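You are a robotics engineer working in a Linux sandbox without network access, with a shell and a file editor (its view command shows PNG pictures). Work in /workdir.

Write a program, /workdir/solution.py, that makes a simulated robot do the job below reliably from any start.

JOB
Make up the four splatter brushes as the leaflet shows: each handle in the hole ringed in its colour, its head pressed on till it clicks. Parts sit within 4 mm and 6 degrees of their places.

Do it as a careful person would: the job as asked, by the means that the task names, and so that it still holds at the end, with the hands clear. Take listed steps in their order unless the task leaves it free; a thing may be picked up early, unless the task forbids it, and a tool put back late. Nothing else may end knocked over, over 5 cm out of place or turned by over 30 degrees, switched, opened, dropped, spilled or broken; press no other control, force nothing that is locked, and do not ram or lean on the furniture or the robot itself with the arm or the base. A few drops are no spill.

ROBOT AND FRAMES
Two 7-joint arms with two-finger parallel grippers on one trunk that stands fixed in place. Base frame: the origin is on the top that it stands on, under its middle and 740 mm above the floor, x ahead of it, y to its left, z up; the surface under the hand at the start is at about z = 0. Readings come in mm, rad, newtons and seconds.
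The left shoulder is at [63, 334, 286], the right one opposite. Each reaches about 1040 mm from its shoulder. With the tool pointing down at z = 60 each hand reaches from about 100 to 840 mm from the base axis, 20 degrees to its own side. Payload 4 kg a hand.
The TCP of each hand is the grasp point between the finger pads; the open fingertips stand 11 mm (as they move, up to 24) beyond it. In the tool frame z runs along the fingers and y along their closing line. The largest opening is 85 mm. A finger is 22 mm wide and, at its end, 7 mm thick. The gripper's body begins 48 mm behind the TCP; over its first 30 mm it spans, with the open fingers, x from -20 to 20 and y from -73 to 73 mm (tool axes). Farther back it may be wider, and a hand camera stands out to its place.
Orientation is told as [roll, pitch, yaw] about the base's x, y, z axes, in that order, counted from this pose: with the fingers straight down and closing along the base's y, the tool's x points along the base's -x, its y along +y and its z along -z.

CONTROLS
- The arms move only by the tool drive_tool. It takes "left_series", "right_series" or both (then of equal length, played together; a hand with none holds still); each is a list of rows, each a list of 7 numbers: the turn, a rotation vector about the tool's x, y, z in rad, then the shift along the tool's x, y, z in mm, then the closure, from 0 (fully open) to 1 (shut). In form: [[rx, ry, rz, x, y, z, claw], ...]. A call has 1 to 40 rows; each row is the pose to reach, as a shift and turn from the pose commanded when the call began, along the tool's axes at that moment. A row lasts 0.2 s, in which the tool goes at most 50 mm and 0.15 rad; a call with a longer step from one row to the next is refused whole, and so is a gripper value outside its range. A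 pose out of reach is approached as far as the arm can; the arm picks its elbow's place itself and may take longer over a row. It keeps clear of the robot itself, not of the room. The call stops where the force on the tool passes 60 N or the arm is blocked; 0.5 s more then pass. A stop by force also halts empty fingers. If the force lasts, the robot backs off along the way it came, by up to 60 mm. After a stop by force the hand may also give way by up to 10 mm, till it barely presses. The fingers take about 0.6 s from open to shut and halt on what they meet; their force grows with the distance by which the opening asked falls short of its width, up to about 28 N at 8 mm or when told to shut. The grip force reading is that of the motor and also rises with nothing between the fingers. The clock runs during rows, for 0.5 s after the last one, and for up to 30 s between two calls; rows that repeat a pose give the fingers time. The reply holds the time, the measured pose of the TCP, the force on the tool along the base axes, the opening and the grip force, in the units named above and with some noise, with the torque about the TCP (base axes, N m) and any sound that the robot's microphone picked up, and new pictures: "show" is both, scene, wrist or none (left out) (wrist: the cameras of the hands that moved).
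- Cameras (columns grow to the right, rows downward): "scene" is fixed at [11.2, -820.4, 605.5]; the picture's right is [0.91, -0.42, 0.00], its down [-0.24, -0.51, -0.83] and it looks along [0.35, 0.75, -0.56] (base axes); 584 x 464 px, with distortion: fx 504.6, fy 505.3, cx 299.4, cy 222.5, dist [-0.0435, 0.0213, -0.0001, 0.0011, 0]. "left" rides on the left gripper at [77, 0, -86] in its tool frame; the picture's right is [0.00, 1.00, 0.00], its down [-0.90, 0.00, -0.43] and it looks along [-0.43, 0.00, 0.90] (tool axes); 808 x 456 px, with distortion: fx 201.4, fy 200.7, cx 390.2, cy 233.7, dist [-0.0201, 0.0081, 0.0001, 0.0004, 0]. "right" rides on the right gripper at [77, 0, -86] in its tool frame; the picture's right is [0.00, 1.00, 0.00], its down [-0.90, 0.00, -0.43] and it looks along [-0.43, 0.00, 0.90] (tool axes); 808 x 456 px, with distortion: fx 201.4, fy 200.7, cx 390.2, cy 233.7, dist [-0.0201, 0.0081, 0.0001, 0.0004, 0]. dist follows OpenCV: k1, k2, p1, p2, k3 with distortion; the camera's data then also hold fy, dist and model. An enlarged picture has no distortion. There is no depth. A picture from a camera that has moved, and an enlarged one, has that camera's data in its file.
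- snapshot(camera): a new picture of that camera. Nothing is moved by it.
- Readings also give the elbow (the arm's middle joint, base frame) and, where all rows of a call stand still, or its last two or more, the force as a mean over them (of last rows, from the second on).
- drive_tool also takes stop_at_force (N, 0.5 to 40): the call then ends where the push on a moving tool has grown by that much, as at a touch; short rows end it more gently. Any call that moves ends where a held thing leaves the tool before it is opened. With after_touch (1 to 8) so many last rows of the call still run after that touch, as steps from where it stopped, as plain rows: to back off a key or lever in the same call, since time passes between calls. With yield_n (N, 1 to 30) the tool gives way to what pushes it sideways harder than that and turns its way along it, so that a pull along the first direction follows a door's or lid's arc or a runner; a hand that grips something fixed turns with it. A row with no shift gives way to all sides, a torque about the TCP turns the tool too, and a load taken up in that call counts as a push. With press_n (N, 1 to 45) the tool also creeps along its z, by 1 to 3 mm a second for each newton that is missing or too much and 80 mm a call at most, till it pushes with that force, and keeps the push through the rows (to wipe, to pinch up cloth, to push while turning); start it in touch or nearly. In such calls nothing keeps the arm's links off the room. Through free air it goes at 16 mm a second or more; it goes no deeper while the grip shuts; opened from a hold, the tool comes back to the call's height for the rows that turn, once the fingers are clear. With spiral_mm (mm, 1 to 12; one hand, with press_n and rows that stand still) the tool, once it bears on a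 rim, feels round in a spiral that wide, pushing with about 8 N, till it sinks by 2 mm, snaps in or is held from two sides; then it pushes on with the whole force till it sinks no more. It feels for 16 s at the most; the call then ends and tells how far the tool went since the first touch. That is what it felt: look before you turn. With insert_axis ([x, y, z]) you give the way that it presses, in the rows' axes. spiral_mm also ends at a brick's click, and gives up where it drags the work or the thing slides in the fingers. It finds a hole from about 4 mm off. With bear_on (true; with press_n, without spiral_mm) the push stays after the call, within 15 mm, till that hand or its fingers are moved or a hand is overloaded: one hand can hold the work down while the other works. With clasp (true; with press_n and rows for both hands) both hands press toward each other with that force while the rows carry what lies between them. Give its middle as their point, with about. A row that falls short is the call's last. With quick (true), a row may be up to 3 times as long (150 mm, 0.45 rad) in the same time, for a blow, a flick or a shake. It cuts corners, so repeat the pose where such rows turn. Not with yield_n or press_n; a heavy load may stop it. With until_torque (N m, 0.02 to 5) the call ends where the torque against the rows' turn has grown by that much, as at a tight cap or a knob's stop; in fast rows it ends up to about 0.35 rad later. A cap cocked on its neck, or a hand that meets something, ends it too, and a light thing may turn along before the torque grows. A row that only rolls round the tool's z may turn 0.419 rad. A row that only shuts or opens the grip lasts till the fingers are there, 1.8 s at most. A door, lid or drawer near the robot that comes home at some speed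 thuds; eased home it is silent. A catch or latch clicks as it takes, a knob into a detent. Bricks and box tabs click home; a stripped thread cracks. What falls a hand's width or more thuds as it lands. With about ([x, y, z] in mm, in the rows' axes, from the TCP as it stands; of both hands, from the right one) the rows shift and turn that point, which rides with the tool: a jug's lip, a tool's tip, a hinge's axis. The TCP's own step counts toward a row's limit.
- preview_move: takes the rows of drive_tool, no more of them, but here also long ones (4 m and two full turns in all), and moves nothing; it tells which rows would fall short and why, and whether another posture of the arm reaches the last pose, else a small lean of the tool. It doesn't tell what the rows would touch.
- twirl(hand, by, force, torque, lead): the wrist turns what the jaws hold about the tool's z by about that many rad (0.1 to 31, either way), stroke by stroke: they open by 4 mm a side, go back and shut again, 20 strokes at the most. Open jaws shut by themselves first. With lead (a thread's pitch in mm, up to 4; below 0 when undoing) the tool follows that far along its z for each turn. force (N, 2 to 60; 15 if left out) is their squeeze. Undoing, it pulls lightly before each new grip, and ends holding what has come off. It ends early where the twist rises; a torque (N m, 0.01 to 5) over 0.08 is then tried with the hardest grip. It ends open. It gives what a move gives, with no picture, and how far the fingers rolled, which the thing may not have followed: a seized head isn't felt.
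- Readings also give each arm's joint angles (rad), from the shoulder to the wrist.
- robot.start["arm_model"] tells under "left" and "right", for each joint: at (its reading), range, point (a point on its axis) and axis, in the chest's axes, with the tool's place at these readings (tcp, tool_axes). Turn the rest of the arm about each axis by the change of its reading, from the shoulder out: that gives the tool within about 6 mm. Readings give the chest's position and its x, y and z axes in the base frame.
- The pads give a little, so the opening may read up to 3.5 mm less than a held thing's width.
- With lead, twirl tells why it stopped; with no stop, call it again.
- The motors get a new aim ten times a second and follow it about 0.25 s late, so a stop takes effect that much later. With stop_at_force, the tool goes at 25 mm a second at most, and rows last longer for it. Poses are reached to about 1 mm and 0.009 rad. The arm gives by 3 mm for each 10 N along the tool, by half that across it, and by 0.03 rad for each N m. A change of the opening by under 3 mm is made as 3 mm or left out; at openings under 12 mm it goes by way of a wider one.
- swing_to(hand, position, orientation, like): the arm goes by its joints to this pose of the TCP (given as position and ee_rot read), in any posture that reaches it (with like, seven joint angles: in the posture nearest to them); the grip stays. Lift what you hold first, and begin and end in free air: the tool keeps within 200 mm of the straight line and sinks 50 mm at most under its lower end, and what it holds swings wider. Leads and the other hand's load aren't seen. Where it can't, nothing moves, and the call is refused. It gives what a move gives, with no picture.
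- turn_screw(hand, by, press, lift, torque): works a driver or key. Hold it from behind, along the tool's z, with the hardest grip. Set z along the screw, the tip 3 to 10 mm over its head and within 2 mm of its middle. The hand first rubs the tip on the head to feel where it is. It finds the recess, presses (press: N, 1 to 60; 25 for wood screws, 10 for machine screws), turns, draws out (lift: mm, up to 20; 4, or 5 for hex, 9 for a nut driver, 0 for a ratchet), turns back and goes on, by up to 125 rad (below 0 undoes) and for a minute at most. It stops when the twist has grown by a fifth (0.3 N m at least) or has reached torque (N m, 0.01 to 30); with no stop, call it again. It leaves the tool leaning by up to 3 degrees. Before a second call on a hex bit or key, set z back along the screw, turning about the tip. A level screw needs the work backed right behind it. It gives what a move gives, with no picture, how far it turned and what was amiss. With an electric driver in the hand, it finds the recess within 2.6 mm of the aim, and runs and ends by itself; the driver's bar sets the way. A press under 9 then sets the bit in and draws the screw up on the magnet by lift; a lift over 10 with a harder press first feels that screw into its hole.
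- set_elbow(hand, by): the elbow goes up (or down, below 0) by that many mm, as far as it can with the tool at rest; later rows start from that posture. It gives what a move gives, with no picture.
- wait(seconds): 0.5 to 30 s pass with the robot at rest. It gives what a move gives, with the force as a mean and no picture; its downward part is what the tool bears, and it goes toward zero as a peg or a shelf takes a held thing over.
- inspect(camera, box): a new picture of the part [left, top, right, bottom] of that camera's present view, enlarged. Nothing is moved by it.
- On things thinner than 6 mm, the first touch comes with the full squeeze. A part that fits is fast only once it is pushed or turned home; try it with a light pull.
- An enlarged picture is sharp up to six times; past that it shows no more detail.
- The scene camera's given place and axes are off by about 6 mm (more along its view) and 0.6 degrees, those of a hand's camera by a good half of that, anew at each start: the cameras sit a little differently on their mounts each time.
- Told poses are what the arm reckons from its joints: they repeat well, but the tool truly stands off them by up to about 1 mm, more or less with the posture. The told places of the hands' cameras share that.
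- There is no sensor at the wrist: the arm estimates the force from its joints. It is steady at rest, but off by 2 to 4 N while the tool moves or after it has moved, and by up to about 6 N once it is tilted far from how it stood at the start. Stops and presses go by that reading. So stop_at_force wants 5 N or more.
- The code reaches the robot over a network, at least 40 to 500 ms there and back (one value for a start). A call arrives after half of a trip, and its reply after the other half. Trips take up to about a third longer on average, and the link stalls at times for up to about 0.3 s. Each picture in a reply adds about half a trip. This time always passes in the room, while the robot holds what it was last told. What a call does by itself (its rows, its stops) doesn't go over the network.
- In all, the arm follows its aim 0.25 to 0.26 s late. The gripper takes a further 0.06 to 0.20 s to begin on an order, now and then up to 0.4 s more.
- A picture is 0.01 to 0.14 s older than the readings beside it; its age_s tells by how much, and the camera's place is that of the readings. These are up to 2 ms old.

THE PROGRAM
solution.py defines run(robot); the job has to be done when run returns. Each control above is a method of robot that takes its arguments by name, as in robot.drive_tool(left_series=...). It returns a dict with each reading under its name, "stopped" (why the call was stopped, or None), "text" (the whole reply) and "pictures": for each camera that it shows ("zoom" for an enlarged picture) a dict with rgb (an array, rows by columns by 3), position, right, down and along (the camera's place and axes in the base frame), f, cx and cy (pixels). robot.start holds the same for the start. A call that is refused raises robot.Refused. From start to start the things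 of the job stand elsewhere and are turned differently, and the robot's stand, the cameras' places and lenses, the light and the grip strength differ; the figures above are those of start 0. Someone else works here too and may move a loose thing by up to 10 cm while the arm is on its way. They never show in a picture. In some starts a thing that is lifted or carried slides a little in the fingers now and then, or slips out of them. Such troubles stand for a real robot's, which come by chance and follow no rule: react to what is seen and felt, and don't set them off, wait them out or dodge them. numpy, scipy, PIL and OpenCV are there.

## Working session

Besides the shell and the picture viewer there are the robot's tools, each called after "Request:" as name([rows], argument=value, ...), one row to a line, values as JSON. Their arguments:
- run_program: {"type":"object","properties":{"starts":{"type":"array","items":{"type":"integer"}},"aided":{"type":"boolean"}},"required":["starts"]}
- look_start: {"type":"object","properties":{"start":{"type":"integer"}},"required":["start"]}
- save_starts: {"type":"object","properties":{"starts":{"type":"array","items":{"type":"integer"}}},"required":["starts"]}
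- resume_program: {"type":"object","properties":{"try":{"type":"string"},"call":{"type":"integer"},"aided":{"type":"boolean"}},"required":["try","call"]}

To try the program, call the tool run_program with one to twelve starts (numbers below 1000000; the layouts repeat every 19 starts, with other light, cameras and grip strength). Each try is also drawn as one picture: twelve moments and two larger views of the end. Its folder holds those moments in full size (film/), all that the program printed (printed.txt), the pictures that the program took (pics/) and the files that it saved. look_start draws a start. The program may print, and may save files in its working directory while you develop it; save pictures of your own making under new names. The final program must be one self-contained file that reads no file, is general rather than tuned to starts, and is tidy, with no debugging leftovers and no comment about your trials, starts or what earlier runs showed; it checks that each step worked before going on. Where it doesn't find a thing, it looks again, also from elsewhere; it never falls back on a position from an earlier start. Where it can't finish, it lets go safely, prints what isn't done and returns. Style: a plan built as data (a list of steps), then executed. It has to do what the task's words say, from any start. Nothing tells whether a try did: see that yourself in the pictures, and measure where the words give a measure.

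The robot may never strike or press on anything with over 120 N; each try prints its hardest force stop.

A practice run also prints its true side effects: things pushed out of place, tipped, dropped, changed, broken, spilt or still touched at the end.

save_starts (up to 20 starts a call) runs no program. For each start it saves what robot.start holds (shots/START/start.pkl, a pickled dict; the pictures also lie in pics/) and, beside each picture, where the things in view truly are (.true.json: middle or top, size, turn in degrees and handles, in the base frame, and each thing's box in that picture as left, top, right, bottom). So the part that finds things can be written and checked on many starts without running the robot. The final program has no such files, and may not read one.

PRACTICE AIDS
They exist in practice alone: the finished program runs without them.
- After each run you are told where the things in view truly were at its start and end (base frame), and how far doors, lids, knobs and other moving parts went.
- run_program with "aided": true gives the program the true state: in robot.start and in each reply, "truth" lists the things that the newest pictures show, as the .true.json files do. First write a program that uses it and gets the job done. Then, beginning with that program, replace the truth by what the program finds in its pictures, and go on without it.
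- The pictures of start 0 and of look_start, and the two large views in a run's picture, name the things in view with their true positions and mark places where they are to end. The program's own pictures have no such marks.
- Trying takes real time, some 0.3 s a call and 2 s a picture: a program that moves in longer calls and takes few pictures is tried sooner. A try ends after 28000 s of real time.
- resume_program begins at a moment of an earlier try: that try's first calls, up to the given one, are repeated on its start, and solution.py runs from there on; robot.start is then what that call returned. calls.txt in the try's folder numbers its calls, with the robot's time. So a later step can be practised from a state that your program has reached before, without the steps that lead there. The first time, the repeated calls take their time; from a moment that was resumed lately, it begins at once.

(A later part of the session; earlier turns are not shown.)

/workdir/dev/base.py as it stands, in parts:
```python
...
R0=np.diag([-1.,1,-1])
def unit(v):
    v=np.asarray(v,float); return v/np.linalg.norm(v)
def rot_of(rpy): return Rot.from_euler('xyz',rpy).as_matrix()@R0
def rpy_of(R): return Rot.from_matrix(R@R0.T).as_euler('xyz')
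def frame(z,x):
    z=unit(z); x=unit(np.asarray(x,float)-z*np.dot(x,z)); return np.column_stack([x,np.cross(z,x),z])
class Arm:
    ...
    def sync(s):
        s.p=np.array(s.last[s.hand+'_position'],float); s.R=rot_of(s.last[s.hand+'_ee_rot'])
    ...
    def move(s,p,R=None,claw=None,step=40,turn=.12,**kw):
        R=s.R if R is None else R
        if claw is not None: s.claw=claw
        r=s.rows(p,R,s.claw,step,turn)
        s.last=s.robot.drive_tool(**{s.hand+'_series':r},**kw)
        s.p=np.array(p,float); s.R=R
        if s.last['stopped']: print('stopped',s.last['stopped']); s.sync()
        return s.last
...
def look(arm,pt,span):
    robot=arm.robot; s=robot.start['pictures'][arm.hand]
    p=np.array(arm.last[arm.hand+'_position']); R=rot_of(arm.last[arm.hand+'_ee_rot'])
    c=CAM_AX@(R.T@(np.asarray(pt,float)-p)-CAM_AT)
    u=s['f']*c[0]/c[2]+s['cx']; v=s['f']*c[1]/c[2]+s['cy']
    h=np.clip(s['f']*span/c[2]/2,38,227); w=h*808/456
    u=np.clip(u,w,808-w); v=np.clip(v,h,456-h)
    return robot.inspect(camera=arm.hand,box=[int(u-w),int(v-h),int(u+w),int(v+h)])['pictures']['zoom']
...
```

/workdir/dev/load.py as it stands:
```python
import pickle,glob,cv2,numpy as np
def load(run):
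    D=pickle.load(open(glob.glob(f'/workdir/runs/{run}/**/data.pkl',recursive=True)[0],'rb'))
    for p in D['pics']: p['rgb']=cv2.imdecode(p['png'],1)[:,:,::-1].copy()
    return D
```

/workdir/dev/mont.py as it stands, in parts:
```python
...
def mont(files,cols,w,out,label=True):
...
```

View /workdir/view/a.png

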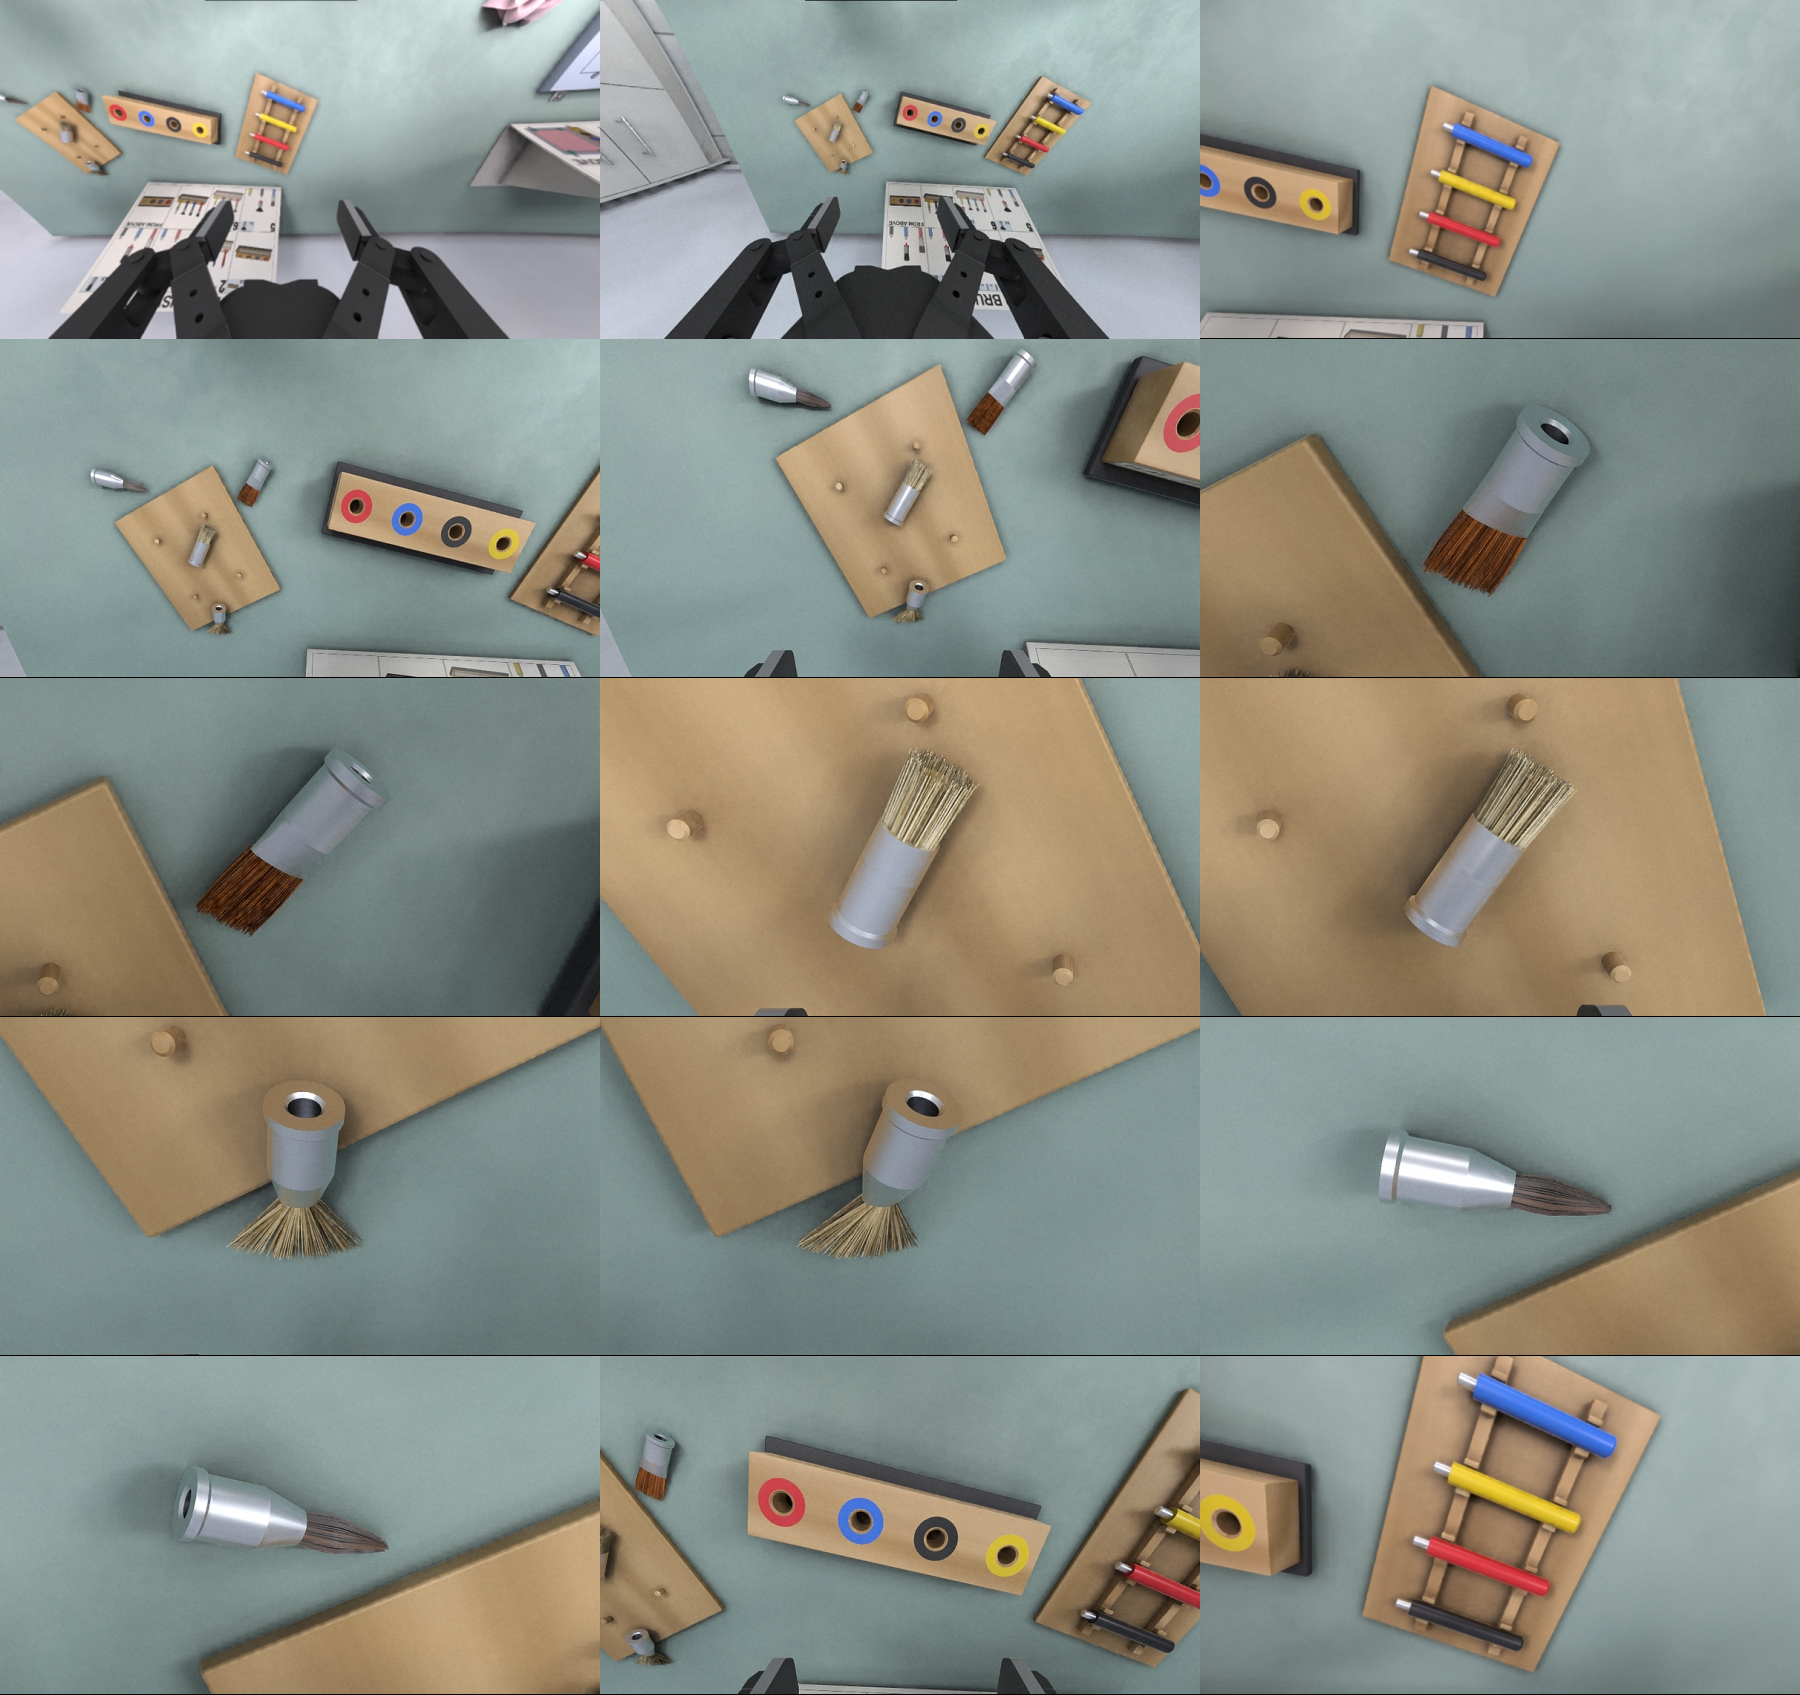

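Request:
run_program(starts=[2,3,5,9,10,12,13,14,15,16,17], aided=true)

```text
start 2: the program ran to its end; ended at 29 s after 31 calls; force stops 0; side effects: none; picture: runs/005_start2/film.png
truly, at the start (base frame, mm): brush stand middle [296.0, 37.0, 26.0], turned 162.0 degrees; red brush handle middle [422.0, 378.0, 25.0], turned 174.0 degrees; blue brush handle middle [318.0, 388.0, 25.0], turned 174.0 degrees; black brush handle middle [473.0, 373.0, 25.0], turned 174.0 degrees; yellow brush handle middle [370.0, 383.0, 25.0], turned 174.0 degrees; flat brush head middle [384.0, -228.0, 13.0], turned 58.0 degrees; stencil brush head middle [307.0, -102.0, 17.0], turned 63.0 degrees; fan brush head middle [314.0, -173.0, 14.0], turned -102.0 degrees; round brush head middle [488.0, -142.0, 9.0], turned -49.0 degrees; handle board middle [395.0, 380.0, 13.0], turned -96.0 degrees; brush head board middle [385.0, -155.0, 9.0], turned -90.0 degrees; brush leaflet middle [633.0, 88.0, 133.0], turned -89.0 degrees
truly, at the end (base frame, mm): brush stand middle [296.0, 37.0, 26.0], turned 162.0 degrees; red brush handle middle [422.0, 378.0, 25.0], turned 174.0 degrees; blue brush handle middle [318.0, 388.0, 25.0], turned 174.0 degrees; black brush handle middle [473.0, 373.0, 25.0], turned 174.0 degrees; yellow brush handle middle [370.0, 383.0, 25.0], turned 174.0 degrees; flat brush head middle [384.0, -228.0, 13.0], turned 58.0 degrees; stencil brush head middle [307.0, -102.0, 17.0], turned 63.0 degrees; fan brush head middle [314.0, -173.0, 14.0], turned -102.0 degrees; round brush head middle [488.0, -142.0, 9.0], turned -49.0 degrees; handle board middle [395.0, 380.0, 13.0], turned -96.0 degrees; brush leaflet middle [633.0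, 88.0, 133.0], turned -89.0 degrees; brush head board middle [385.0, -155.0, 9.0], turned -90.0 degrees

start 3: the program ran to its end; ended at 31 s after 31 calls; force stops 0; side effects: none; picture: runs/005_start3/film.png
truly, at the start (base frame, mm): brush stand middle [302.0, 90.0, 26.0], turned -144.0 degrees; red brush handle middle [446.0, 369.0, 25.0], turned -169.0 degrees; blue brush handle middle [344.0, 349.0, 25.0], turned -169.0 degrees; black brush handle middle [497.0, 378.0, 25.0], turned -169.0 degrees; yellow brush handle middle [395.0, 359.0, 25.0], turned -169.0 degrees; flat brush head middle [406.0, -64.0, 9.0], turned -81.0 degrees; stencil brush head middle [388.0, -130.0, 17.0], turned -135.0 degrees; fan brush head middle [458.0, -111.0, 15.0], turned -179.0 degrees; round brush head middle [283.0, -180.0, 10.0], turned -40.0 degrees; handle board middle [420.0, 363.0, 13.0], turned -79.0 degrees; brush head board middle [385.0, -155.0, 9.0], turned -90.0 degrees; brush leaflet middle [655.0, 31.0, 133.0], turned -88.0 degrees
truly, at the end (base frame, mm): brush stand middle [302.0, 90.0, 26.0], turned -144.0 degrees; red brush handle middle [446.0, 369.0, 25.0], turned -169.0 degrees; blue brush handle middle [344.0, 349.0, 25.0], turned -169.0 degrees; black brush handle middle [497.0, 378.0, 25.0], turned -169.0 degrees; yellow brush handle middle [395.0, 359.0, 25.0], turned -169.0 degrees; flat brush head middle [406.0, -64.0, 9.0], turned -81.0 degrees; stencil brush head middle [388.0, -130.0, 17.0], turned -135.0 degrees; fan brush head middle [458.0, -111.0, 15.0], turned -179.0 degrees; round brush head middle [283.0, -180.0, 10.0], turned -40.0 degrees; handle board middle [420.0, 363.0, 13.0], turned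 -79.0 degrees; brush head board middle [385.0, -155.0, 9.0], turned -90.0 degrees; brush leaflet middle [655.0, 31.0, 133.0], turned -88.0 degrees

start 5: the program ran to its end; ended at 38 s after 31 calls; force stops 0; side effects: none; picture: runs/005_start5/film.png
truly, at the start (base frame, mm): brush stand middle [227.0, 22.0, 26.0], turned 26.0 degrees; red brush handle middle [386.0, 246.0, 25.0], turned 162.0 degrees; blue brush handle middle [287.0, 277.0, 25.0], turned 162.0 degrees; black brush handle middle [436.0, 230.0, 25.0], turned 162.0 degrees; yellow brush handle middle [337.0, 261.0, 25.0], turned 162.0 degrees; flat brush head middle [297.0, -403.0, 14.0], turned -32.0 degrees; stencil brush head middle [319.0, -272.0, 17.0], turned 119.0 degrees; fan brush head middle [425.0, -330.0, 13.0], turned 41.0 degrees; round brush head middle [248.0, -293.0, 12.0], turned -122.0 degrees; brush leaflet middle [575.0, -103.0, 133.0], turned -88.0 degrees; handle board middle [361.0, 253.0, 13.0], turned -108.0 degrees; brush head board middle [337.0, -344.0, 9.0], turned -93.0 degrees
truly, at the end (base frame, mm): brush stand middle [227.0, 22.0, 26.0], turned 26.0 degrees; red brush handle middle [386.0, 246.0, 25.0], turned 162.0 degrees; blue brush handle middle [287.0, 277.0, 25.0], turned 162.0 degrees; black brush handle middle [436.0, 230.0, 25.0], turned 162.0 degrees; yellow brush handle middle [337.0, 261.0, 25.0], turned 162.0 degrees; flat brush head middle [297.0, -403.0, 14.0], turned -32.0 degrees; stencil brush head middle [319.0, -272.0, 17.0], turned 119.0 degrees; fan brush head middle [425.0, -330.0, 13.0], turned 41.0 degrees; round brush head middle [248.0, -293.0, 12.0], turned -122.0 degrees; handle board middle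 [361.0, 253.0, 13.0], turned -108.0 degrees; brush head board middle [337.0, -344.0, 9.0], turned -93.0 degrees; brush leaflet middle [575.0, -103.0, 133.0], turned -88.0 degrees

start 9: the program ran to its end; ended at 39 s after 31 calls; force stops 0; side effects: none; picture: runs/005_start9/film.png
truly, at the start (base frame, mm): brush stand middle [248.0, -10.0, 26.0], turned -131.0 degrees; red brush handle middle [334.0, 280.0, 25.0], turned 167.0 degrees; blue brush handle middle [232.0, 303.0, 25.0], turned 167.0 degrees; black brush handle middle [384.0, 268.0, 25.0], turned 167.0 degrees; yellow brush handle middle [283.0, 291.0, 25.0], turned 167.0 degrees; flat brush head middle [384.0, -172.0, 7.0], turned 46.0 degrees; stencil brush head middle [187.0, -181.0, 14.0], turned 149.0 degrees; fan brush head middle [258.0, -178.0, 15.0], turned 21.0 degrees; round brush head middle [192.0, -245.0, 12.0], turned 100.0 degrees; brush leaflet middle [539.0, -59.0, 133.0], turned -90.0 degrees; brush head board middle [281.0, -242.0, 9.0], turned -92.0 degrees; handle board middle [308.0, 285.0, 13.0], turned -103.0 degrees
truly, at the end (base frame, mm): brush stand middle [248.0, -10.0, 26.0], turned -131.0 degrees; red brush handle middle [334.0, 280.0, 25.0], turned 167.0 degrees; blue brush handle middle [232.0, 303.0, 25.0], turned 167.0 degrees; black brush handle middle [384.0, 268.0, 25.0], turned 167.0 degrees; yellow brush handle middle [283.0, 291.0, 25.0], turned 167.0 degrees; flat brush head middle [384.0, -172.0, 7.0], turned 46.0 degrees; stencil brush head middle [187.0, -181.0, 14.0], turned 149.0 degrees; fan brush head middle [258.0, -178.0, 15.0], turned 21.0 degrees; round brush head middle [192.0, -245.0, 12.0], turned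 100.0 degrees; handle board middle [308.0, 285.0, 13.0], turned -103.0 degrees; brush head board middle [281.0, -242.0, 9.0], turned -92.0 degrees; brush leaflet middle [539.0, -59.0, 133.0], turned -90.0 degrees

start 10: the program ran to its end; ended at 33 s after 31 calls; force stops 0; side effects: none; picture: runs/005_start10/film.png
truly, at the start (base frame, mm): brush stand middle [263.0, 93.0, 26.0], turned -165.0 degrees; red brush handle middle [415.0, 298.0, 25.0], turned 162.0 degrees; blue brush handle middle [317.0, 331.0, 25.0], turned 162.0 degrees; black brush handle middle [465.0, 282.0, 25.0], turned 162.0 degrees; yellow brush handle middle [366.0, 315.0, 25.0], turned 162.0 degrees; flat brush head middle [410.0, -146.0, 14.0], turned 170.0 degrees; stencil brush head middle [483.0, -184.0, 9.0], turned -82.0 degrees; fan brush head middle [299.0, -238.0, 13.0], turned -67.0 degrees; round brush head middle [372.0, -91.0, 7.0], turned -97.0 degrees; handle board middle [390.0, 306.0, 13.0], turned -108.0 degrees; brush leaflet middle [642.0, 65.0, 133.0], turned -87.0 degrees; brush head board middle [385.0, -205.0, 9.0], turned -90.0 degrees
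truly, at the end (base frame, mm): brush stand middle [263.0, 93.0, 26.0], turned -165.0 degrees; red brush handle middle [415.0, 298.0, 25.0], turned 162.0 degrees; blue brush handle middle [317.0, 331.0, 25.0], turned 162.0 degrees; black brush handle middle [465.0, 282.0, 25.0], turned 162.0 degrees; yellow brush handle middle [366.0, 315.0, 25.0], turned 162.0 degrees; flat brush head middle [410.0, -146.0, 14.0], turned 170.0 degrees; stencil brush head middle [483.0, -184.0, 9.0], turned -82.0 degrees; fan brush head middle [299.0, -238.0, 13.0], turned -67.0 degrees; round brush head middle [372.0, -91.0, 7.0], turned -97.0 degrees; handle board middle [390.0, 306.0, 13.0], turned -108.0 degrees; brush leaflet middle [642.0, 65.0, 133.0], turned -87.0 degrees; brush head board middle [385.0, -205.0, 9.0], turned -90.0 degrees

start 12: the program ran to its end; ended at 31 s after 31 calls; force stops 0; side effects: none; picture: runs/005_start12/film.png
truly, at the start (base frame, mm): brush stand middle [285.0, -12.0, 26.0], turned -11.0 degrees; red brush handle middle [320.0, 262.0, 25.0], turned 148.0 degrees; blue brush handle middle [232.0, 317.0, 25.0], turned 148.0 degrees; black brush handle middle [365.0, 235.0, 25.0], turned 148.0 degrees; yellow brush handle middle [276.0, 290.0, 25.0], turned 148.0 degrees; flat brush head middle [405.0, -271.0, 15.0], turned 89.0 degrees; stencil brush head middle [313.0, -224.0, 17.0], turned -152.0 degrees; fan brush head middle [321.0, -306.0, 16.0], turned -62.0 degrees; round brush head middle [238.0, -292.0, 11.0], turned 154.0 degrees; brush leaflet middle [592.0, -88.0, 133.0], turned -87.0 degrees; brush head board middle [338.0, -279.0, 9.0], turned -78.0 degrees; handle board middle [298.0,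 276.0, 13.0], turned -122.0 degrees
truly, at the end (base frame, mm): brush stand middle [285.0, -12.0, 26.0], turned -11.0 degrees; red brush handle middle [320.0, 262.0, 25.0], turned 148.0 degrees; blue brush handle middle [232.0, 317.0, 25.0], turned 148.0 degrees; black brush handle middle [365.0, 235.0, 25.0], turned 148.0 degrees; yellow brush handle middle [276.0, 290.0, 25.0], turned 148.0 degrees; flat brush head middle [405.0, -271.0, 15.0], turned 89.0 degrees; stencil brush head middle [313.0, -224.0, 17.0], turned -152.0 degrees; fan brush head middle [321.0, -306.0, 16.0], turned -62.0 degrees; round brush head middle [238.0, -292.0, 11.0], turned 154.0 degrees; handle board middle [298.0, 276.0, 13.0], turned -122.0 degrees; brush head board middle [338.0, -279.0, 9.0], turned -78.0 degrees; brush leaflet middle [592.0, -88.0, 133.0], turned -87.0 degrees

start 13: the program ran to its end; ended at 29 s after 31 calls; force stops 0; side effects: none; picture: runs/005_start13/film.png
truly, at the start (base frame, mm): brush stand middle [300.0, -151.0, 26.0], turned 29.0 degrees; red brush handle middle [314.0, 161.0, 25.0], turned -179.0 degrees; blue brush handle middle [210.0, 160.0, 25.0], turned -179.0 degrees; black brush handle middle [366.0, 161.0, 25.0], turned -179.0 degrees; yellow brush handle middle [262.0, 160.0, 25.0], turned -179.0 degrees; flat brush head middle [376.0, -371.0, 7.0], turned -11.0 degrees; stencil brush head middle [290.0, -402.0, 17.0], turned -67.0 degrees; fan brush head middle [319.0, -350.0, 15.0], turned -29.0 degrees; round brush head middle [272.0, -299.0, 15.0], turned 60.0 degrees; brush leaflet middle [564.0, -67.0, 133.0], turned -89.0 degrees; brush head board middle [259.0, -354.0, 9.0], turned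 -93.0 degrees; handle board middle [288.0, 160.0, 13.0], turned -89.0 degrees
truly, at the end (base frame, mm): brush stand middle [300.0, -151.0, 26.0], turned 29.0 degrees; red brush handle middle [314.0, 161.0, 25.0], turned -179.0 degrees; blue brush handle middle [210.0, 160.0, 25.0], turned -179.0 degrees; black brush handle middle [366.0, 161.0, 25.0], turned -179.0 degrees; yellow brush handle middle [262.0, 160.0, 25.0], turned -179.0 degrees; flat brush head middle [376.0, -371.0, 7.0], turned -11.0 degrees; stencil brush head middle [290.0, -402.0, 17.0], turned -67.0 degrees; fan brush head middle [319.0, -350.0, 15.0], turned -29.0 degrees; round brush head middle [272.0, -299.0, 15.0], turned 60.0 degrees; handle board middle [288.0, 160.0, 13.0], turned -89.0 degrees; brush leaflet middle [564.0, -67.0, 133.0], turned -89.0 degrees; brush head board middle [259.0, -354.0, 9.0], turned -93.0 degrees

start 14: the program ran to its end; ended at 42 s after 31 calls; force stops 0; side effects: none; picture: runs/005_start14/film.png
truly, at the start (base frame, mm): brush stand middle [301.0, -20.0, 26.0], turned -115.0 degrees; red brush handle middle [371.0, 243.0, 25.0], turned 162.0 degrees; blue brush handle middle [273.0, 276.0, 25.0], turned 162.0 degrees; black brush handle middle [421.0, 227.0, 25.0], turned 162.0 degrees; yellow brush handle middle [322.0, 260.0, 25.0], turned 162.0 degrees; flat brush head middle [457.0, -318.0, 15.0], turned -69.0 degrees; stencil brush head middle [387.0, -375.0, 15.0], turned -58.0 degrees; fan brush head middle [324.0, -224.0, 11.0], turned 68.0 degrees; round brush head middle [307.0, -310.0, 13.0], turned 57.0 degrees; brush leaflet middle [640.0, -138.0, 133.0], turned -95.0 degrees; brush head board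 middle [398.0, -295.0, 9.0], turned -103.0 degrees; handle board middle [346.0, 251.0, 13.0], turned -108.0 degrees
truly, at the end (base frame, mm): brush stand middle [301.0, -20.0, 26.0], turned -115.0 degrees; red brush handle middle [371.0, 243.0, 25.0], turned 162.0 degrees; blue brush handle middle [273.0, 276.0, 25.0], turned 162.0 degrees; black brush handle middle [421.0, 227.0, 25.0], turned 162.0 degrees; yellow brush handle middle [322.0, 260.0, 25.0], turned 162.0 degrees; flat brush head middle [457.0, -318.0, 15.0], turned -69.0 degrees; stencil brush head middle [387.0, -375.0, 15.0], turned -58.0 degrees; fan brush head middle [324.0, -224.0, 11.0], turned 68.0 degrees; round brush head middle [307.0, -310.0, 13.0], turned 57.0 degrees; handle board middle [346.0, 251.0, 13.0], turned -108.0 degrees; brush head board middle [398.0, -295.0, 9.0], turned -103.0 degrees; brush leaflet middle [640.0, -138.0, 133.0], turned -95.0 degrees

start 15: the program ran to its end; ended at 34 s after 31 calls; force stops 0; side effects: none; picture: runs/005_start15/film.png
truly, at the start (base frame, mm): brush stand middle [292.0, 42.0, 26.0], turned -146.0 degrees; red brush handle middle [411.0, 301.0, 25.0], turned 173.0 degrees; blue brush handle middle [307.0, 314.0, 25.0], turned 173.0 degrees; black brush handle middle [462.0, 294.0, 25.0], turned 173.0 degrees; yellow brush handle middle [359.0, 308.0, 25.0], turned 173.0 degrees; flat brush head middle [471.0, -171.0, 7.0], turned 58.0 degrees; stencil brush head middle [381.0, -278.0, 17.0], turned -38.0 degrees; fan brush head middle [280.0, -296.0, 11.0], turned -128.0 degrees; round brush head middle [322.0, -264.0, 15.0], turned -109.0 degrees; brush leaflet middle [618.0, -52.0, 133.0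], turned -87.0 degrees; handle board middle [384.0, 304.0, 13.0], turned -97.0 degrees; brush head board middle [381.0, -299.0, 9.0], turned -80.0 degrees
truly, at the end (base frame, mm): brush stand middle [292.0, 42.0, 26.0], turned -146.0 degrees; red brush handle middle [411.0, 301.0, 25.0], turned 173.0 degrees; blue brush handle middle [307.0, 314.0, 25.0], turned 173.0 degrees; black brush handle middle [462.0, 294.0, 25.0], turned 173.0 degrees; yellow brush handle middle [359.0, 308.0, 25.0], turned 173.0 degrees; flat brush head middle [471.0, -171.0, 7.0], turned 58.0 degrees; stencil brush head middle [381.0, -278.0, 17.0], turned -38.0 degrees; fan brush head middle [280.0, -296.0, 11.0], turned -128.0 degrees; round brush head middle [322.0, -264.0, 15.0], turned -109.0 degrees; handle board middle [384.0, 304.0, 13.0], turned -97.0 degrees; brush head board middle [381.0, -299.0, 9.0], turned -80.0 degrees; brush leaflet middle [618.0, -52.0, 133.0], turned -87.0 degrees

start 16: the program ran to its end; ended at 41 s after 31 calls; force stops 0; side effects: none; picture: runs/005_start16/film.png
truly, at the start (base frame, mm): brush stand middle [405.0, -55.0, 26.0], turned -45.0 degrees; red brush handle middle [419.0, 214.0, 25.0], turned -177.0 degrees; blue brush handle middle [316.0, 207.0, 25.0], turned -177.0 degrees; black brush handle middle [471.0, 217.0, 25.0], turned -177.0 degrees; yellow brush handle middle [367.0, 211.0, 25.0], turned -177.0 degrees; flat brush head middle [299.0, -348.0, 15.0], turned 150.0 degrees; stencil brush head middle [287.0, -283.0, 14.0], turned 131.0 degrees; fan brush head middle [380.0, -273.0, 15.0], turned 158.0 degrees; round brush head middle [466.0, -359.0, 12.0], turned -37.0 degrees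; brush head board middle [378.0, -300.0, 9.0], turned -90.0 degrees; handle board middle [393.0, 212.0, 13.0], turned -87.0 degrees; brush leaflet middle [637.0, -90.0, 133.0], turned -91.0 degrees
truly, at the end (base frame, mm): brush stand middle [405.0, -55.0, 26.0], turned -45.0 degrees; red brush handle middle [419.0, 214.0, 25.0], turned -177.0 degrees; blue brush handle middle [316.0, 207.0, 25.0], turned -177.0 degrees; black brush handle middle [471.0, 217.0, 25.0], turned -177.0 degrees; yellow brush handle middle [367.0, 211.0, 25.0], turned -177.0 degrees; flat brush head middle [299.0, -348.0, 15.0], turned 150.0 degrees; stencil brush head middle [287.0, -283.0, 14.0], turned 131.0 degrees; fan brush head middle [380.0, -273.0, 15.0], turned 158.0 degrees; round brush head middle [466.0, -359.0, 12.0], turned -37.0 degrees; handle board middle [393.0, 212.0, 13.0], turned -87.0 degrees; brush head board middle [378.0, -300.0, 9.0], turned -90.0 degrees; brush leaflet middle [637.0, -90.0, 133.0], turned -91.0 degrees

start 17: the program ran to its end; ended at 37 s after 31 calls; force stops 0; side effects: none; picture: runs/005_start17/film.png
truly, at the start (base frame, mm): brush stand middle [382.0, -104.0, 26.0], turned -98.0 degrees; red brush handle middle [364.0, 192.0, 25.0], turned 168.0 degrees; blue brush handle middle [262.0, 215.0, 25.0], turned 168.0 degrees; black brush handle middle [415.0, 181.0, 25.0], turned 168.0 degrees; yellow brush handle middle [313.0, 203.0, 25.0], turned 168.0 degrees; flat brush head middle [318.0, -370.0, 15.0], turned 101.0 degrees; stencil brush head middle [413.0, -438.0, 16.0], turned -39.0 degrees; fan brush head middle [433.0, -277.0, 7.0], turned 5.0 degrees; round brush head middle [397.0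, -350.0, 16.0], turned -69.0 degrees; handle board middle [338.0, 198.0, 13.0], turned -102.0 degrees; brush leaflet middle [613.0, -110.0, 133.0], turned -92.0 degrees; brush head board middle [319.0, -380.0, 9.0], turned -77.0 degrees
truly, at the end (base frame, mm): brush stand middle [382.0, -104.0, 26.0], turned -98.0 degrees; red brush handle middle [364.0, 192.0, 25.0], turned 168.0 degrees; blue brush handle middle [262.0, 215.0, 25.0], turned 168.0 degrees; black brush handle middle [415.0, 181.0, 25.0], turned 168.0 degrees; yellow brush handle middle [313.0, 203.0, 25.0], turned 168.0 degrees; flat brush head middle [318.0, -370.0, 15.0], turned 101.0 degrees; stencil brush head middle [413.0, -438.0, 16.0], turned -39.0 degrees; fan brush head middle [433.0, -277.0, 7.0], turned 5.0 degrees; round brush head middle [397.0, -350.0, 16.0], turned -69.0 degrees; handle board middle [338.0, 198.0, 13.0], turned -102.0 degrees; brush head board middle [319.0, -380.0, 9.0], turned -77.0 degrees; brush leaflet middle [613.0, -110.0, 133.0], turned -92.0 degrees
```

```bash
cd /workdir; cat >> dev/load.py <<'EOF'
RUNS=['004_start0','004_start1']+[f'005_start{i}' for i in [2,3,5,9,10,12,13,14,15,16,17]]
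def ortho(p,c,half,mm=.5,z=12):
    n=int(2*half/mm); g=(np.arange(n)-n/2)*mm
    X=c[0]-g[:,None]+0*g[None]; Y=c[1]-g[None]+0*g[:,None]
    P=np.stack([X,Y,0*X+z],-1)-p['position']
    w=P@p['along']; u=p['f']*(P@p['right'])/w+p['cx']; v=p['f']*(P@p['down'])/w+p['cy']
    return cv2.remap(p['rgb'],u.astype('f4'),v.astype('f4'),cv2.INTER_LINEAR)
EOF
python3 -c "
import sys; sys.path.insert(0,'dev')
from load import *; from mont import mont
ims=[]
for r in RUNS[1:]:
    D=load(r); p=[p for p in D['pics'] if p['tag']=='board'][0]
    im=ortho(p,D['truth']['brush head board']['centre'],165,.7)[:,:,::-1].copy(); cv2.putText(im,r,(3,14),0,.5,(0,255,255),1); ims.append(im)
mont(ims,4,470,'view/a.png')
"
```

```text
(no output)
```

View /workdir/view/a.png

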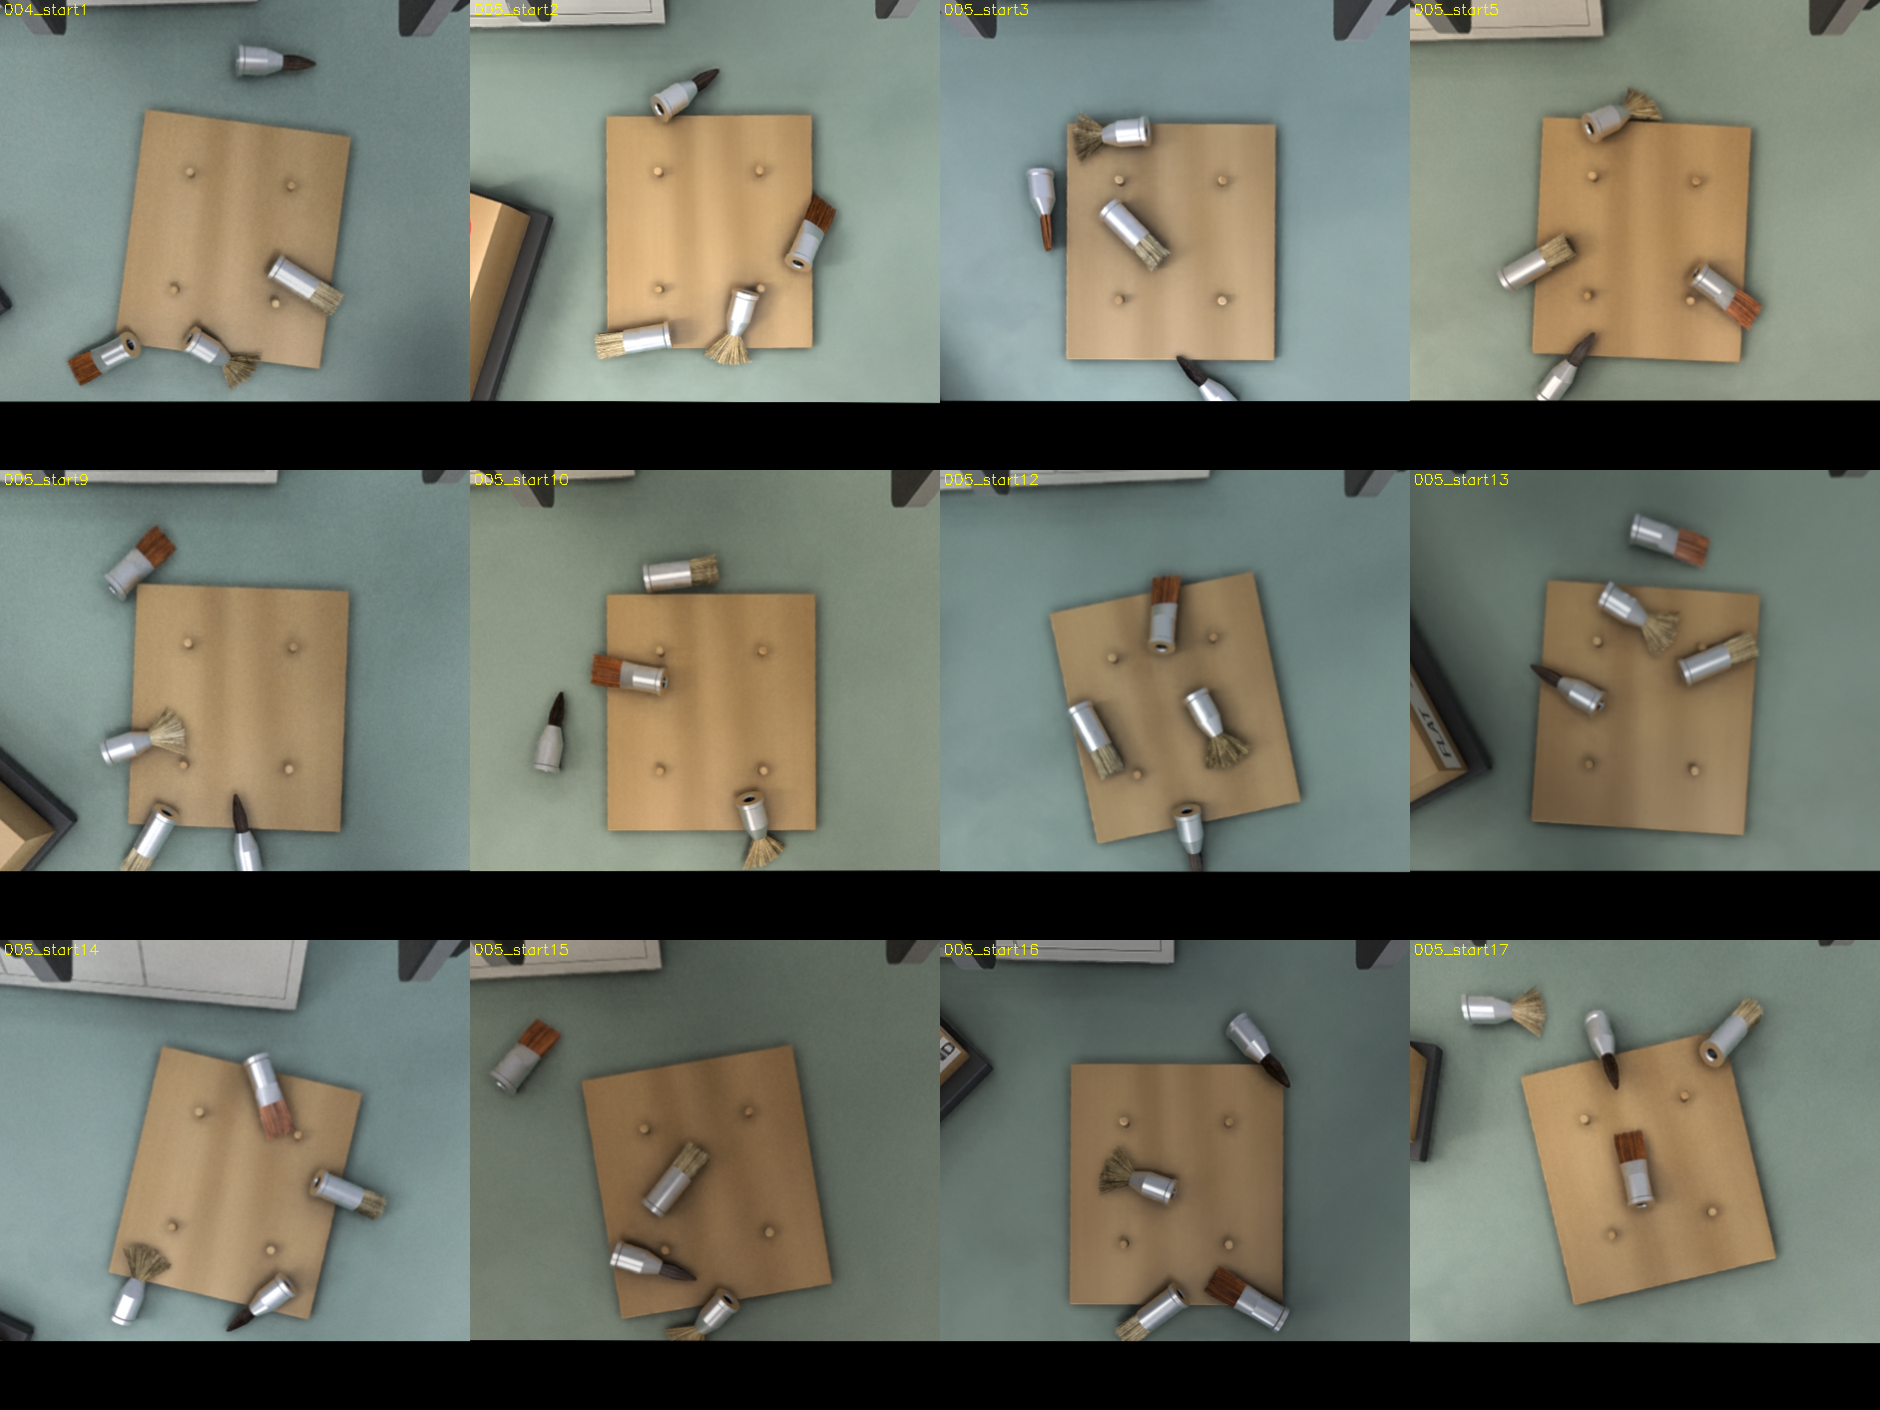

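```bash
cd /workdir; cat > dev/kin.py <<'EOF'
def cross(a,b):
    return np.stack([a[...,1]*b[...,2]-a[...,2]*b[...,1],a[...,2]*b[...,0]-a[...,0]*b[...,2],a[...,0]*b[...,1]-a[...,1]*b[...,0]],-1)
class Chain:
    def __init__(s,start,hand):
        m=start['arm_model'][hand]; A=np.array(start['chest axes']).T; o=np.array(start['chest position'])
        s.q0=np.array(m['at']); s.lo,s.hi=np.array(m['range']).T
        s.pt=np.array(m['point'])@A.T+o; s.ax=np.array([unit(A@a) for a in m['axis']])
        s.tcp=A@m['tcp']+o; s.R=Rot.from_matrix(A@np.array(m['tool_axes']).T).as_matrix()
        s.K=np.array([np.cross(np.eye(3),a) for a in s.ax]); s.K2=s.K@s.K
    def fk(s,q):
        q=np.atleast_2d(q); n=len(q); d=q-s.q0
        M=np.tile(np.eye(3),(n,1,1)); t=np.zeros((n,3)); P=np.empty((n,7,3)); A=np.empty((n,7,3))
        for j in range(7):
            P[:,j]=M@s.pt[j]+t; A[:,j]=M@s.ax[j]
            M=M@(np.eye(3)+np.sin(d[:,j,None,None])*s.K[j]+(1-np.cos(d[:,j,None,None]))*s.K2[j])
            t=P[:,j]-M@s.pt[j]
        return M@s.tcp+t,M@s.R,P,A
    def ik(s,p,R,q,iters=40,margin=.1):
        q=np.array(np.atleast_2d(q),float)
        for i in range(iters+1):
            tp,tR,P,A=s.fk(q)
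            e=np.hstack([(p-tp)/300,Rot.from_matrix(R@tR.transpose(0,2,1)).as_rotvec()])
            if i==iters or np.abs(e).max()<1e-4: break
            J=np.concatenate([cross(A,tp[:,None]-P)/300,A],2)
            dq=(J@np.linalg.solve(J.transpose(0,2,1)@J+.002*np.eye(6),e[...,None]))[...,0]
            q=np.clip(q+dq/np.maximum(1,np.abs(dq).max(1,keepdims=True)/.5),s.lo+margin,s.hi-margin)
        return q,np.abs(e).max(1)<2e-3
def grasp_frame(a,n,g):
    a=np.asarray(a,float); n=np.asarray(n,float)
    return frame(-np.cos(g)*a+np.sin(g)*n,-np.sin(g)*a-np.cos(g)*n)
def best_q(ch,p,R,qnow,n=300):
    rng=np.random.default_rng(0)
    q,ok=ch.ik(np.asarray(p,float),R,rng.uniform(ch.lo,ch.hi,(n,7)),60)
    q=q[ok]
    if not len(q): return None
    P=ch.fk(q)[2]
    c=-P[:,3,2]/60+.3*np.abs(q-qnow).sum(1)+3*np.maximum(0,.5-np.minimum(q-ch.lo,ch.hi-q)).sum(1)+5*(q[:,1]<0)
    return q[c.argmin()]
EOF
cat dev/base.py dev/kin.py > solution.py; cat >> solution.py <<'EOF'
np.set_printoptions(precision=2,suppress=True,linewidth=150)
def show(a,tag):
    r=a.last;h=a.hand
    print(tag,'t',r['t'],'p',r[h+'_position'],'dp',np.array(r[h+'_position'])-a.p,'dR',np.degrees(Rot.from_matrix(rot_of(r[h+'_ee_rot'])@a.R.T).as_rotvec()),'F',r[h+'_ft_force'],'w',r[h+'_grip_width'],r[h+'_gripper_force'],'q',r[h+'_joint angles'],'el',r[h+'_elbow'],r['stopped'])
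def swing(a,p,R):
    q=best_q(a.ch,p,R,np.array(a.last[a.hand+'_joint angles'])); print('want',q,a.ch.fk(q)[2][0,3])
    a.last=a.robot.swing_to(hand=a.hand,position=[*map(float,p)],orientation=[*map(float,rpy_of(R))],like=[*map(float,q)])
    a.p=np.array(p,float);a.R=R; show(a,'swung'); print('fk err',a.ch.fk(np.array(a.last[a.hand+'_joint angles']))[0][0]-a.last[a.hand+'_position'])
def extra(r): print('   >>',[l for l in r['text'].split('\n') if not l.startswith(('left','right','chest','t:','truth'))])
def run(robot):
    T={t['name']:t for t in robot.start['truth']}
    L=Arm(robot,'left'); Rr=Arm(robot,'right')
    for a in (L,Rr): a.ch=Chain(robot.start,a.hand)
    Rr.move([380,-400,360],R0)
    h=T['red brush handle']; y=np.radians(h['yaw']+90); a=np.array([np.cos(y),np.sin(y),0]); Z=np.array([0,0,1.])
    g=np.radians(45)
    R=grasp_frame(a,-Z,g); c=np.array(h['centre'])
    gp=c+a*8            # point on the axis between the rails
    p=gp-R[:,2]*11
    swing(L,p+Z*200,R); extra(L.last)
    L.move(p+Z*50,claw=.6); show(L,'above'); look(L,c,130)
    L.move(p,step=15,stop_at_force=10); show(L,'at'); look(L,c,130)
    L.move(p,claw=1); show(L,'shut'); extra(L.last)
    L.move(p+Z*150,step=25); show(L,'up'); look(L,c+Z*150,130)
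    s=T['brush stand']; y=np.radians(s['yaw']); d=np.array([np.cos(y),np.sin(y),0]); hole=np.array(s['centre'])+Z*26-d*84
    n=np.array([d[1],-d[0],0])
    R2=grasp_frame(Z,n,g); p2=hole+Z*(53.5+8+10)-R2[:,2]*11
    swing(L,p2+Z*80,R2)
    L.move(p2,show='both'); show(L,'pre'); look(L,hole+Z*20,110)
    L.move(p2-Z*60,step=5,stop_at_force=10,show='both'); show(L,'in'); extra(L.last)
    L.sync(); L.move(L.p,claw=.6); show(L,'open'); L.move(L.p-L.R[:,2]*60,show='both'); look(L,hole+Z*40,130)
    print([t for t in L.last['truth'] if 'red' in t['name']])
    print(robot.preview_move(left_series=[[0,0,0,0,0,-100,0],[0,0,2,0,0,-100,0],[0,0,4,0,0,-900,0]]))
EOF
```

```text
(no output)
```

Request:
run_program(starts=[4], aided=true)

```text
start 4: the program crashed; ended at 28 s after 9 calls; force stops 0; side effects: handle red is still touched; picture: runs/006_start4/film.png
truly, at the start (base frame, mm): brush stand middle [387.0, 33.0, 26.0], turned 39.0 degrees; red brush handle middle [385.0, 298.0, 25.0], turned 168.0 degrees; blue brush handle middle [284.0, 321.0, 25.0], turned 168.0 degrees; black brush handle middle [436.0, 287.0, 25.0], turned 168.0 degrees; yellow brush handle middle [335.0, 310.0, 25.0], turned 168.0 degrees; flat brush head middle [311.0, -187.0, 15.0], turned 10.0 degrees; stencil brush head middle [427.0, -163.0, 14.0], turned 73.0 degrees; fan brush head middle [439.0, -311.0, 15.0], turned -139.0 degrees; round brush head middle [383.0, -204.0, 15.0], turned 113.0 degrees; handle board middle [359.0, 304.0, 13.0], turned -102.0 degrees; brush leaflet middle [640.0, 27.0, 133.0], turned -89.0 degrees; brush head board middle [377.0, -243.0, 9.0], turned -101.0 degrees
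truly, at the end (base frame, mm): brush stand middle [387.0, 33.0, 26.0], turned 39.0 degrees; red brush handle middle [385.0, 299.0, 176.0], turned 167.0 degrees; blue brush handle middle [284.0, 321.0, 25.0], turned 168.0 degrees; black brush handle middle [436.0, 287.0, 25.0], turned 168.0 degrees; yellow brush handle middle [335.0, 310.0, 25.0], turned 168.0 degrees; flat brush head middle [311.0, -187.0, 15.0], turned 10.0 degrees; stencil brush head middle [427.0, -163.0, 14.0], turned 73.0 degrees; fan brush head middle [439.0, -311.0, 15.0], turned -139.0 degrees; round brush head middle [383.0, -204.0, 15.0], turned 113.0 degrees; handle board middle [359.0, 304.0, 13.0], turned -102.0 degrees; brush leaflet middle [640.0, 27.0, 133.0], turned -89.0 degrees; brush head board middle [377.0, -243.0, 9.0], turned -101.0 degrees
want [ 0.55  0.41 -0.27  1.97  0.73  1.39 -2.56] [203.25 247.94 672.96]
swung t 20.7 p [382.1, 282.5, 232.5] dp [ 0.38 -0.07 -0.28] dR [-0.08  0.02  0.01] F [-0.3, 0.4, -1.4] w 85.2 0.0 q [0.581, 0.403, -0.229, 1.965, 0.724, 1.381, -2.541] el [200.1, 244.9, 673.9] None
fk err [ 0.25 -0.38  0.3 ]
   >> []
above t 22.2 p [381.5, 282.0, 82.4] dp [-0.22 -0.57 -0.38] dR [0.11 0.06 0.15] F [2.1, 0.5, 1.0] w 33.5 0.1 q [0.639, 0.744, -0.164, 2.079, 0.883, 1.068, -2.89] el [290.9, 165.0, 595.8] None
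at t 24.9 p [381.5, 282.4, 32.9] dp [-0.22 -0.17  0.12] dR [0.05 0.07 0.09] F [0.8, 0.8, -1.6] w 33.5 0.0 q [0.724, 0.864, -0.044, 2.08, 0.904, 0.925, -2.95] el [302.9, 122.0, 560.1] None
shut t 26.3 p [381.5, 282.3, 33.0] dp [-0.22 -0.27  0.22] dR [-0.08  0.02  0.13] F [0.7, 0.9, -1.3] w 13.9 23.7 q [0.723, 0.862, -0.044, 2.082, 0.904, 0.925, -2.95] el [303.0, 123.1, 559.9] None
   >> []
up t 28.1 p [381.2, 283.1, 183.6] dp [-0.52  0.53  0.82] dR [-0.08  0.02  0.13] F [0.0, -1.4, -2.8] w 13.9 23.8 q [0.737, 0.485, -0.023, 2.032, 0.71, 1.21, -2.583] el [209.0, 201.9, 657.9] None
Traceback (most recent call last):
  File "solution.py", line 103, in run
    swing(L,p2+Z*80,R2)
    ~~~~~^^^^^^^^^^^^^^
  File "solution.py", line 81, in swing
    q=best_q(a.ch,p,R,np.array(a.last[a.hand+'_joint angles'])); print('want',q,a.ch.fk(q)[2][0,3])
                                                                                ~~~~~~~^^^
  File "solution.py", line 48, in fk
    q=np.atleast_2d(q); n=len(q); d=q-s.q0
                                    ~^~~~~
TypeError: unsupported operand type(s) for -: 'NoneType' and 'float'
```

```bash
cd /workdir; sed -i 's/n=np.array(\[d\[1\],-d\[0\],0\])/n=unit([-.2,-1,0]); n=unit([0,1,0])/' solution.py; sed -i 's/R2=grasp_frame(Z,n,g)/n=unit([-.6,-.8,0]); R2=grasp_frame(Z,n,g)/' solution.py
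```

```text
(no output)
```

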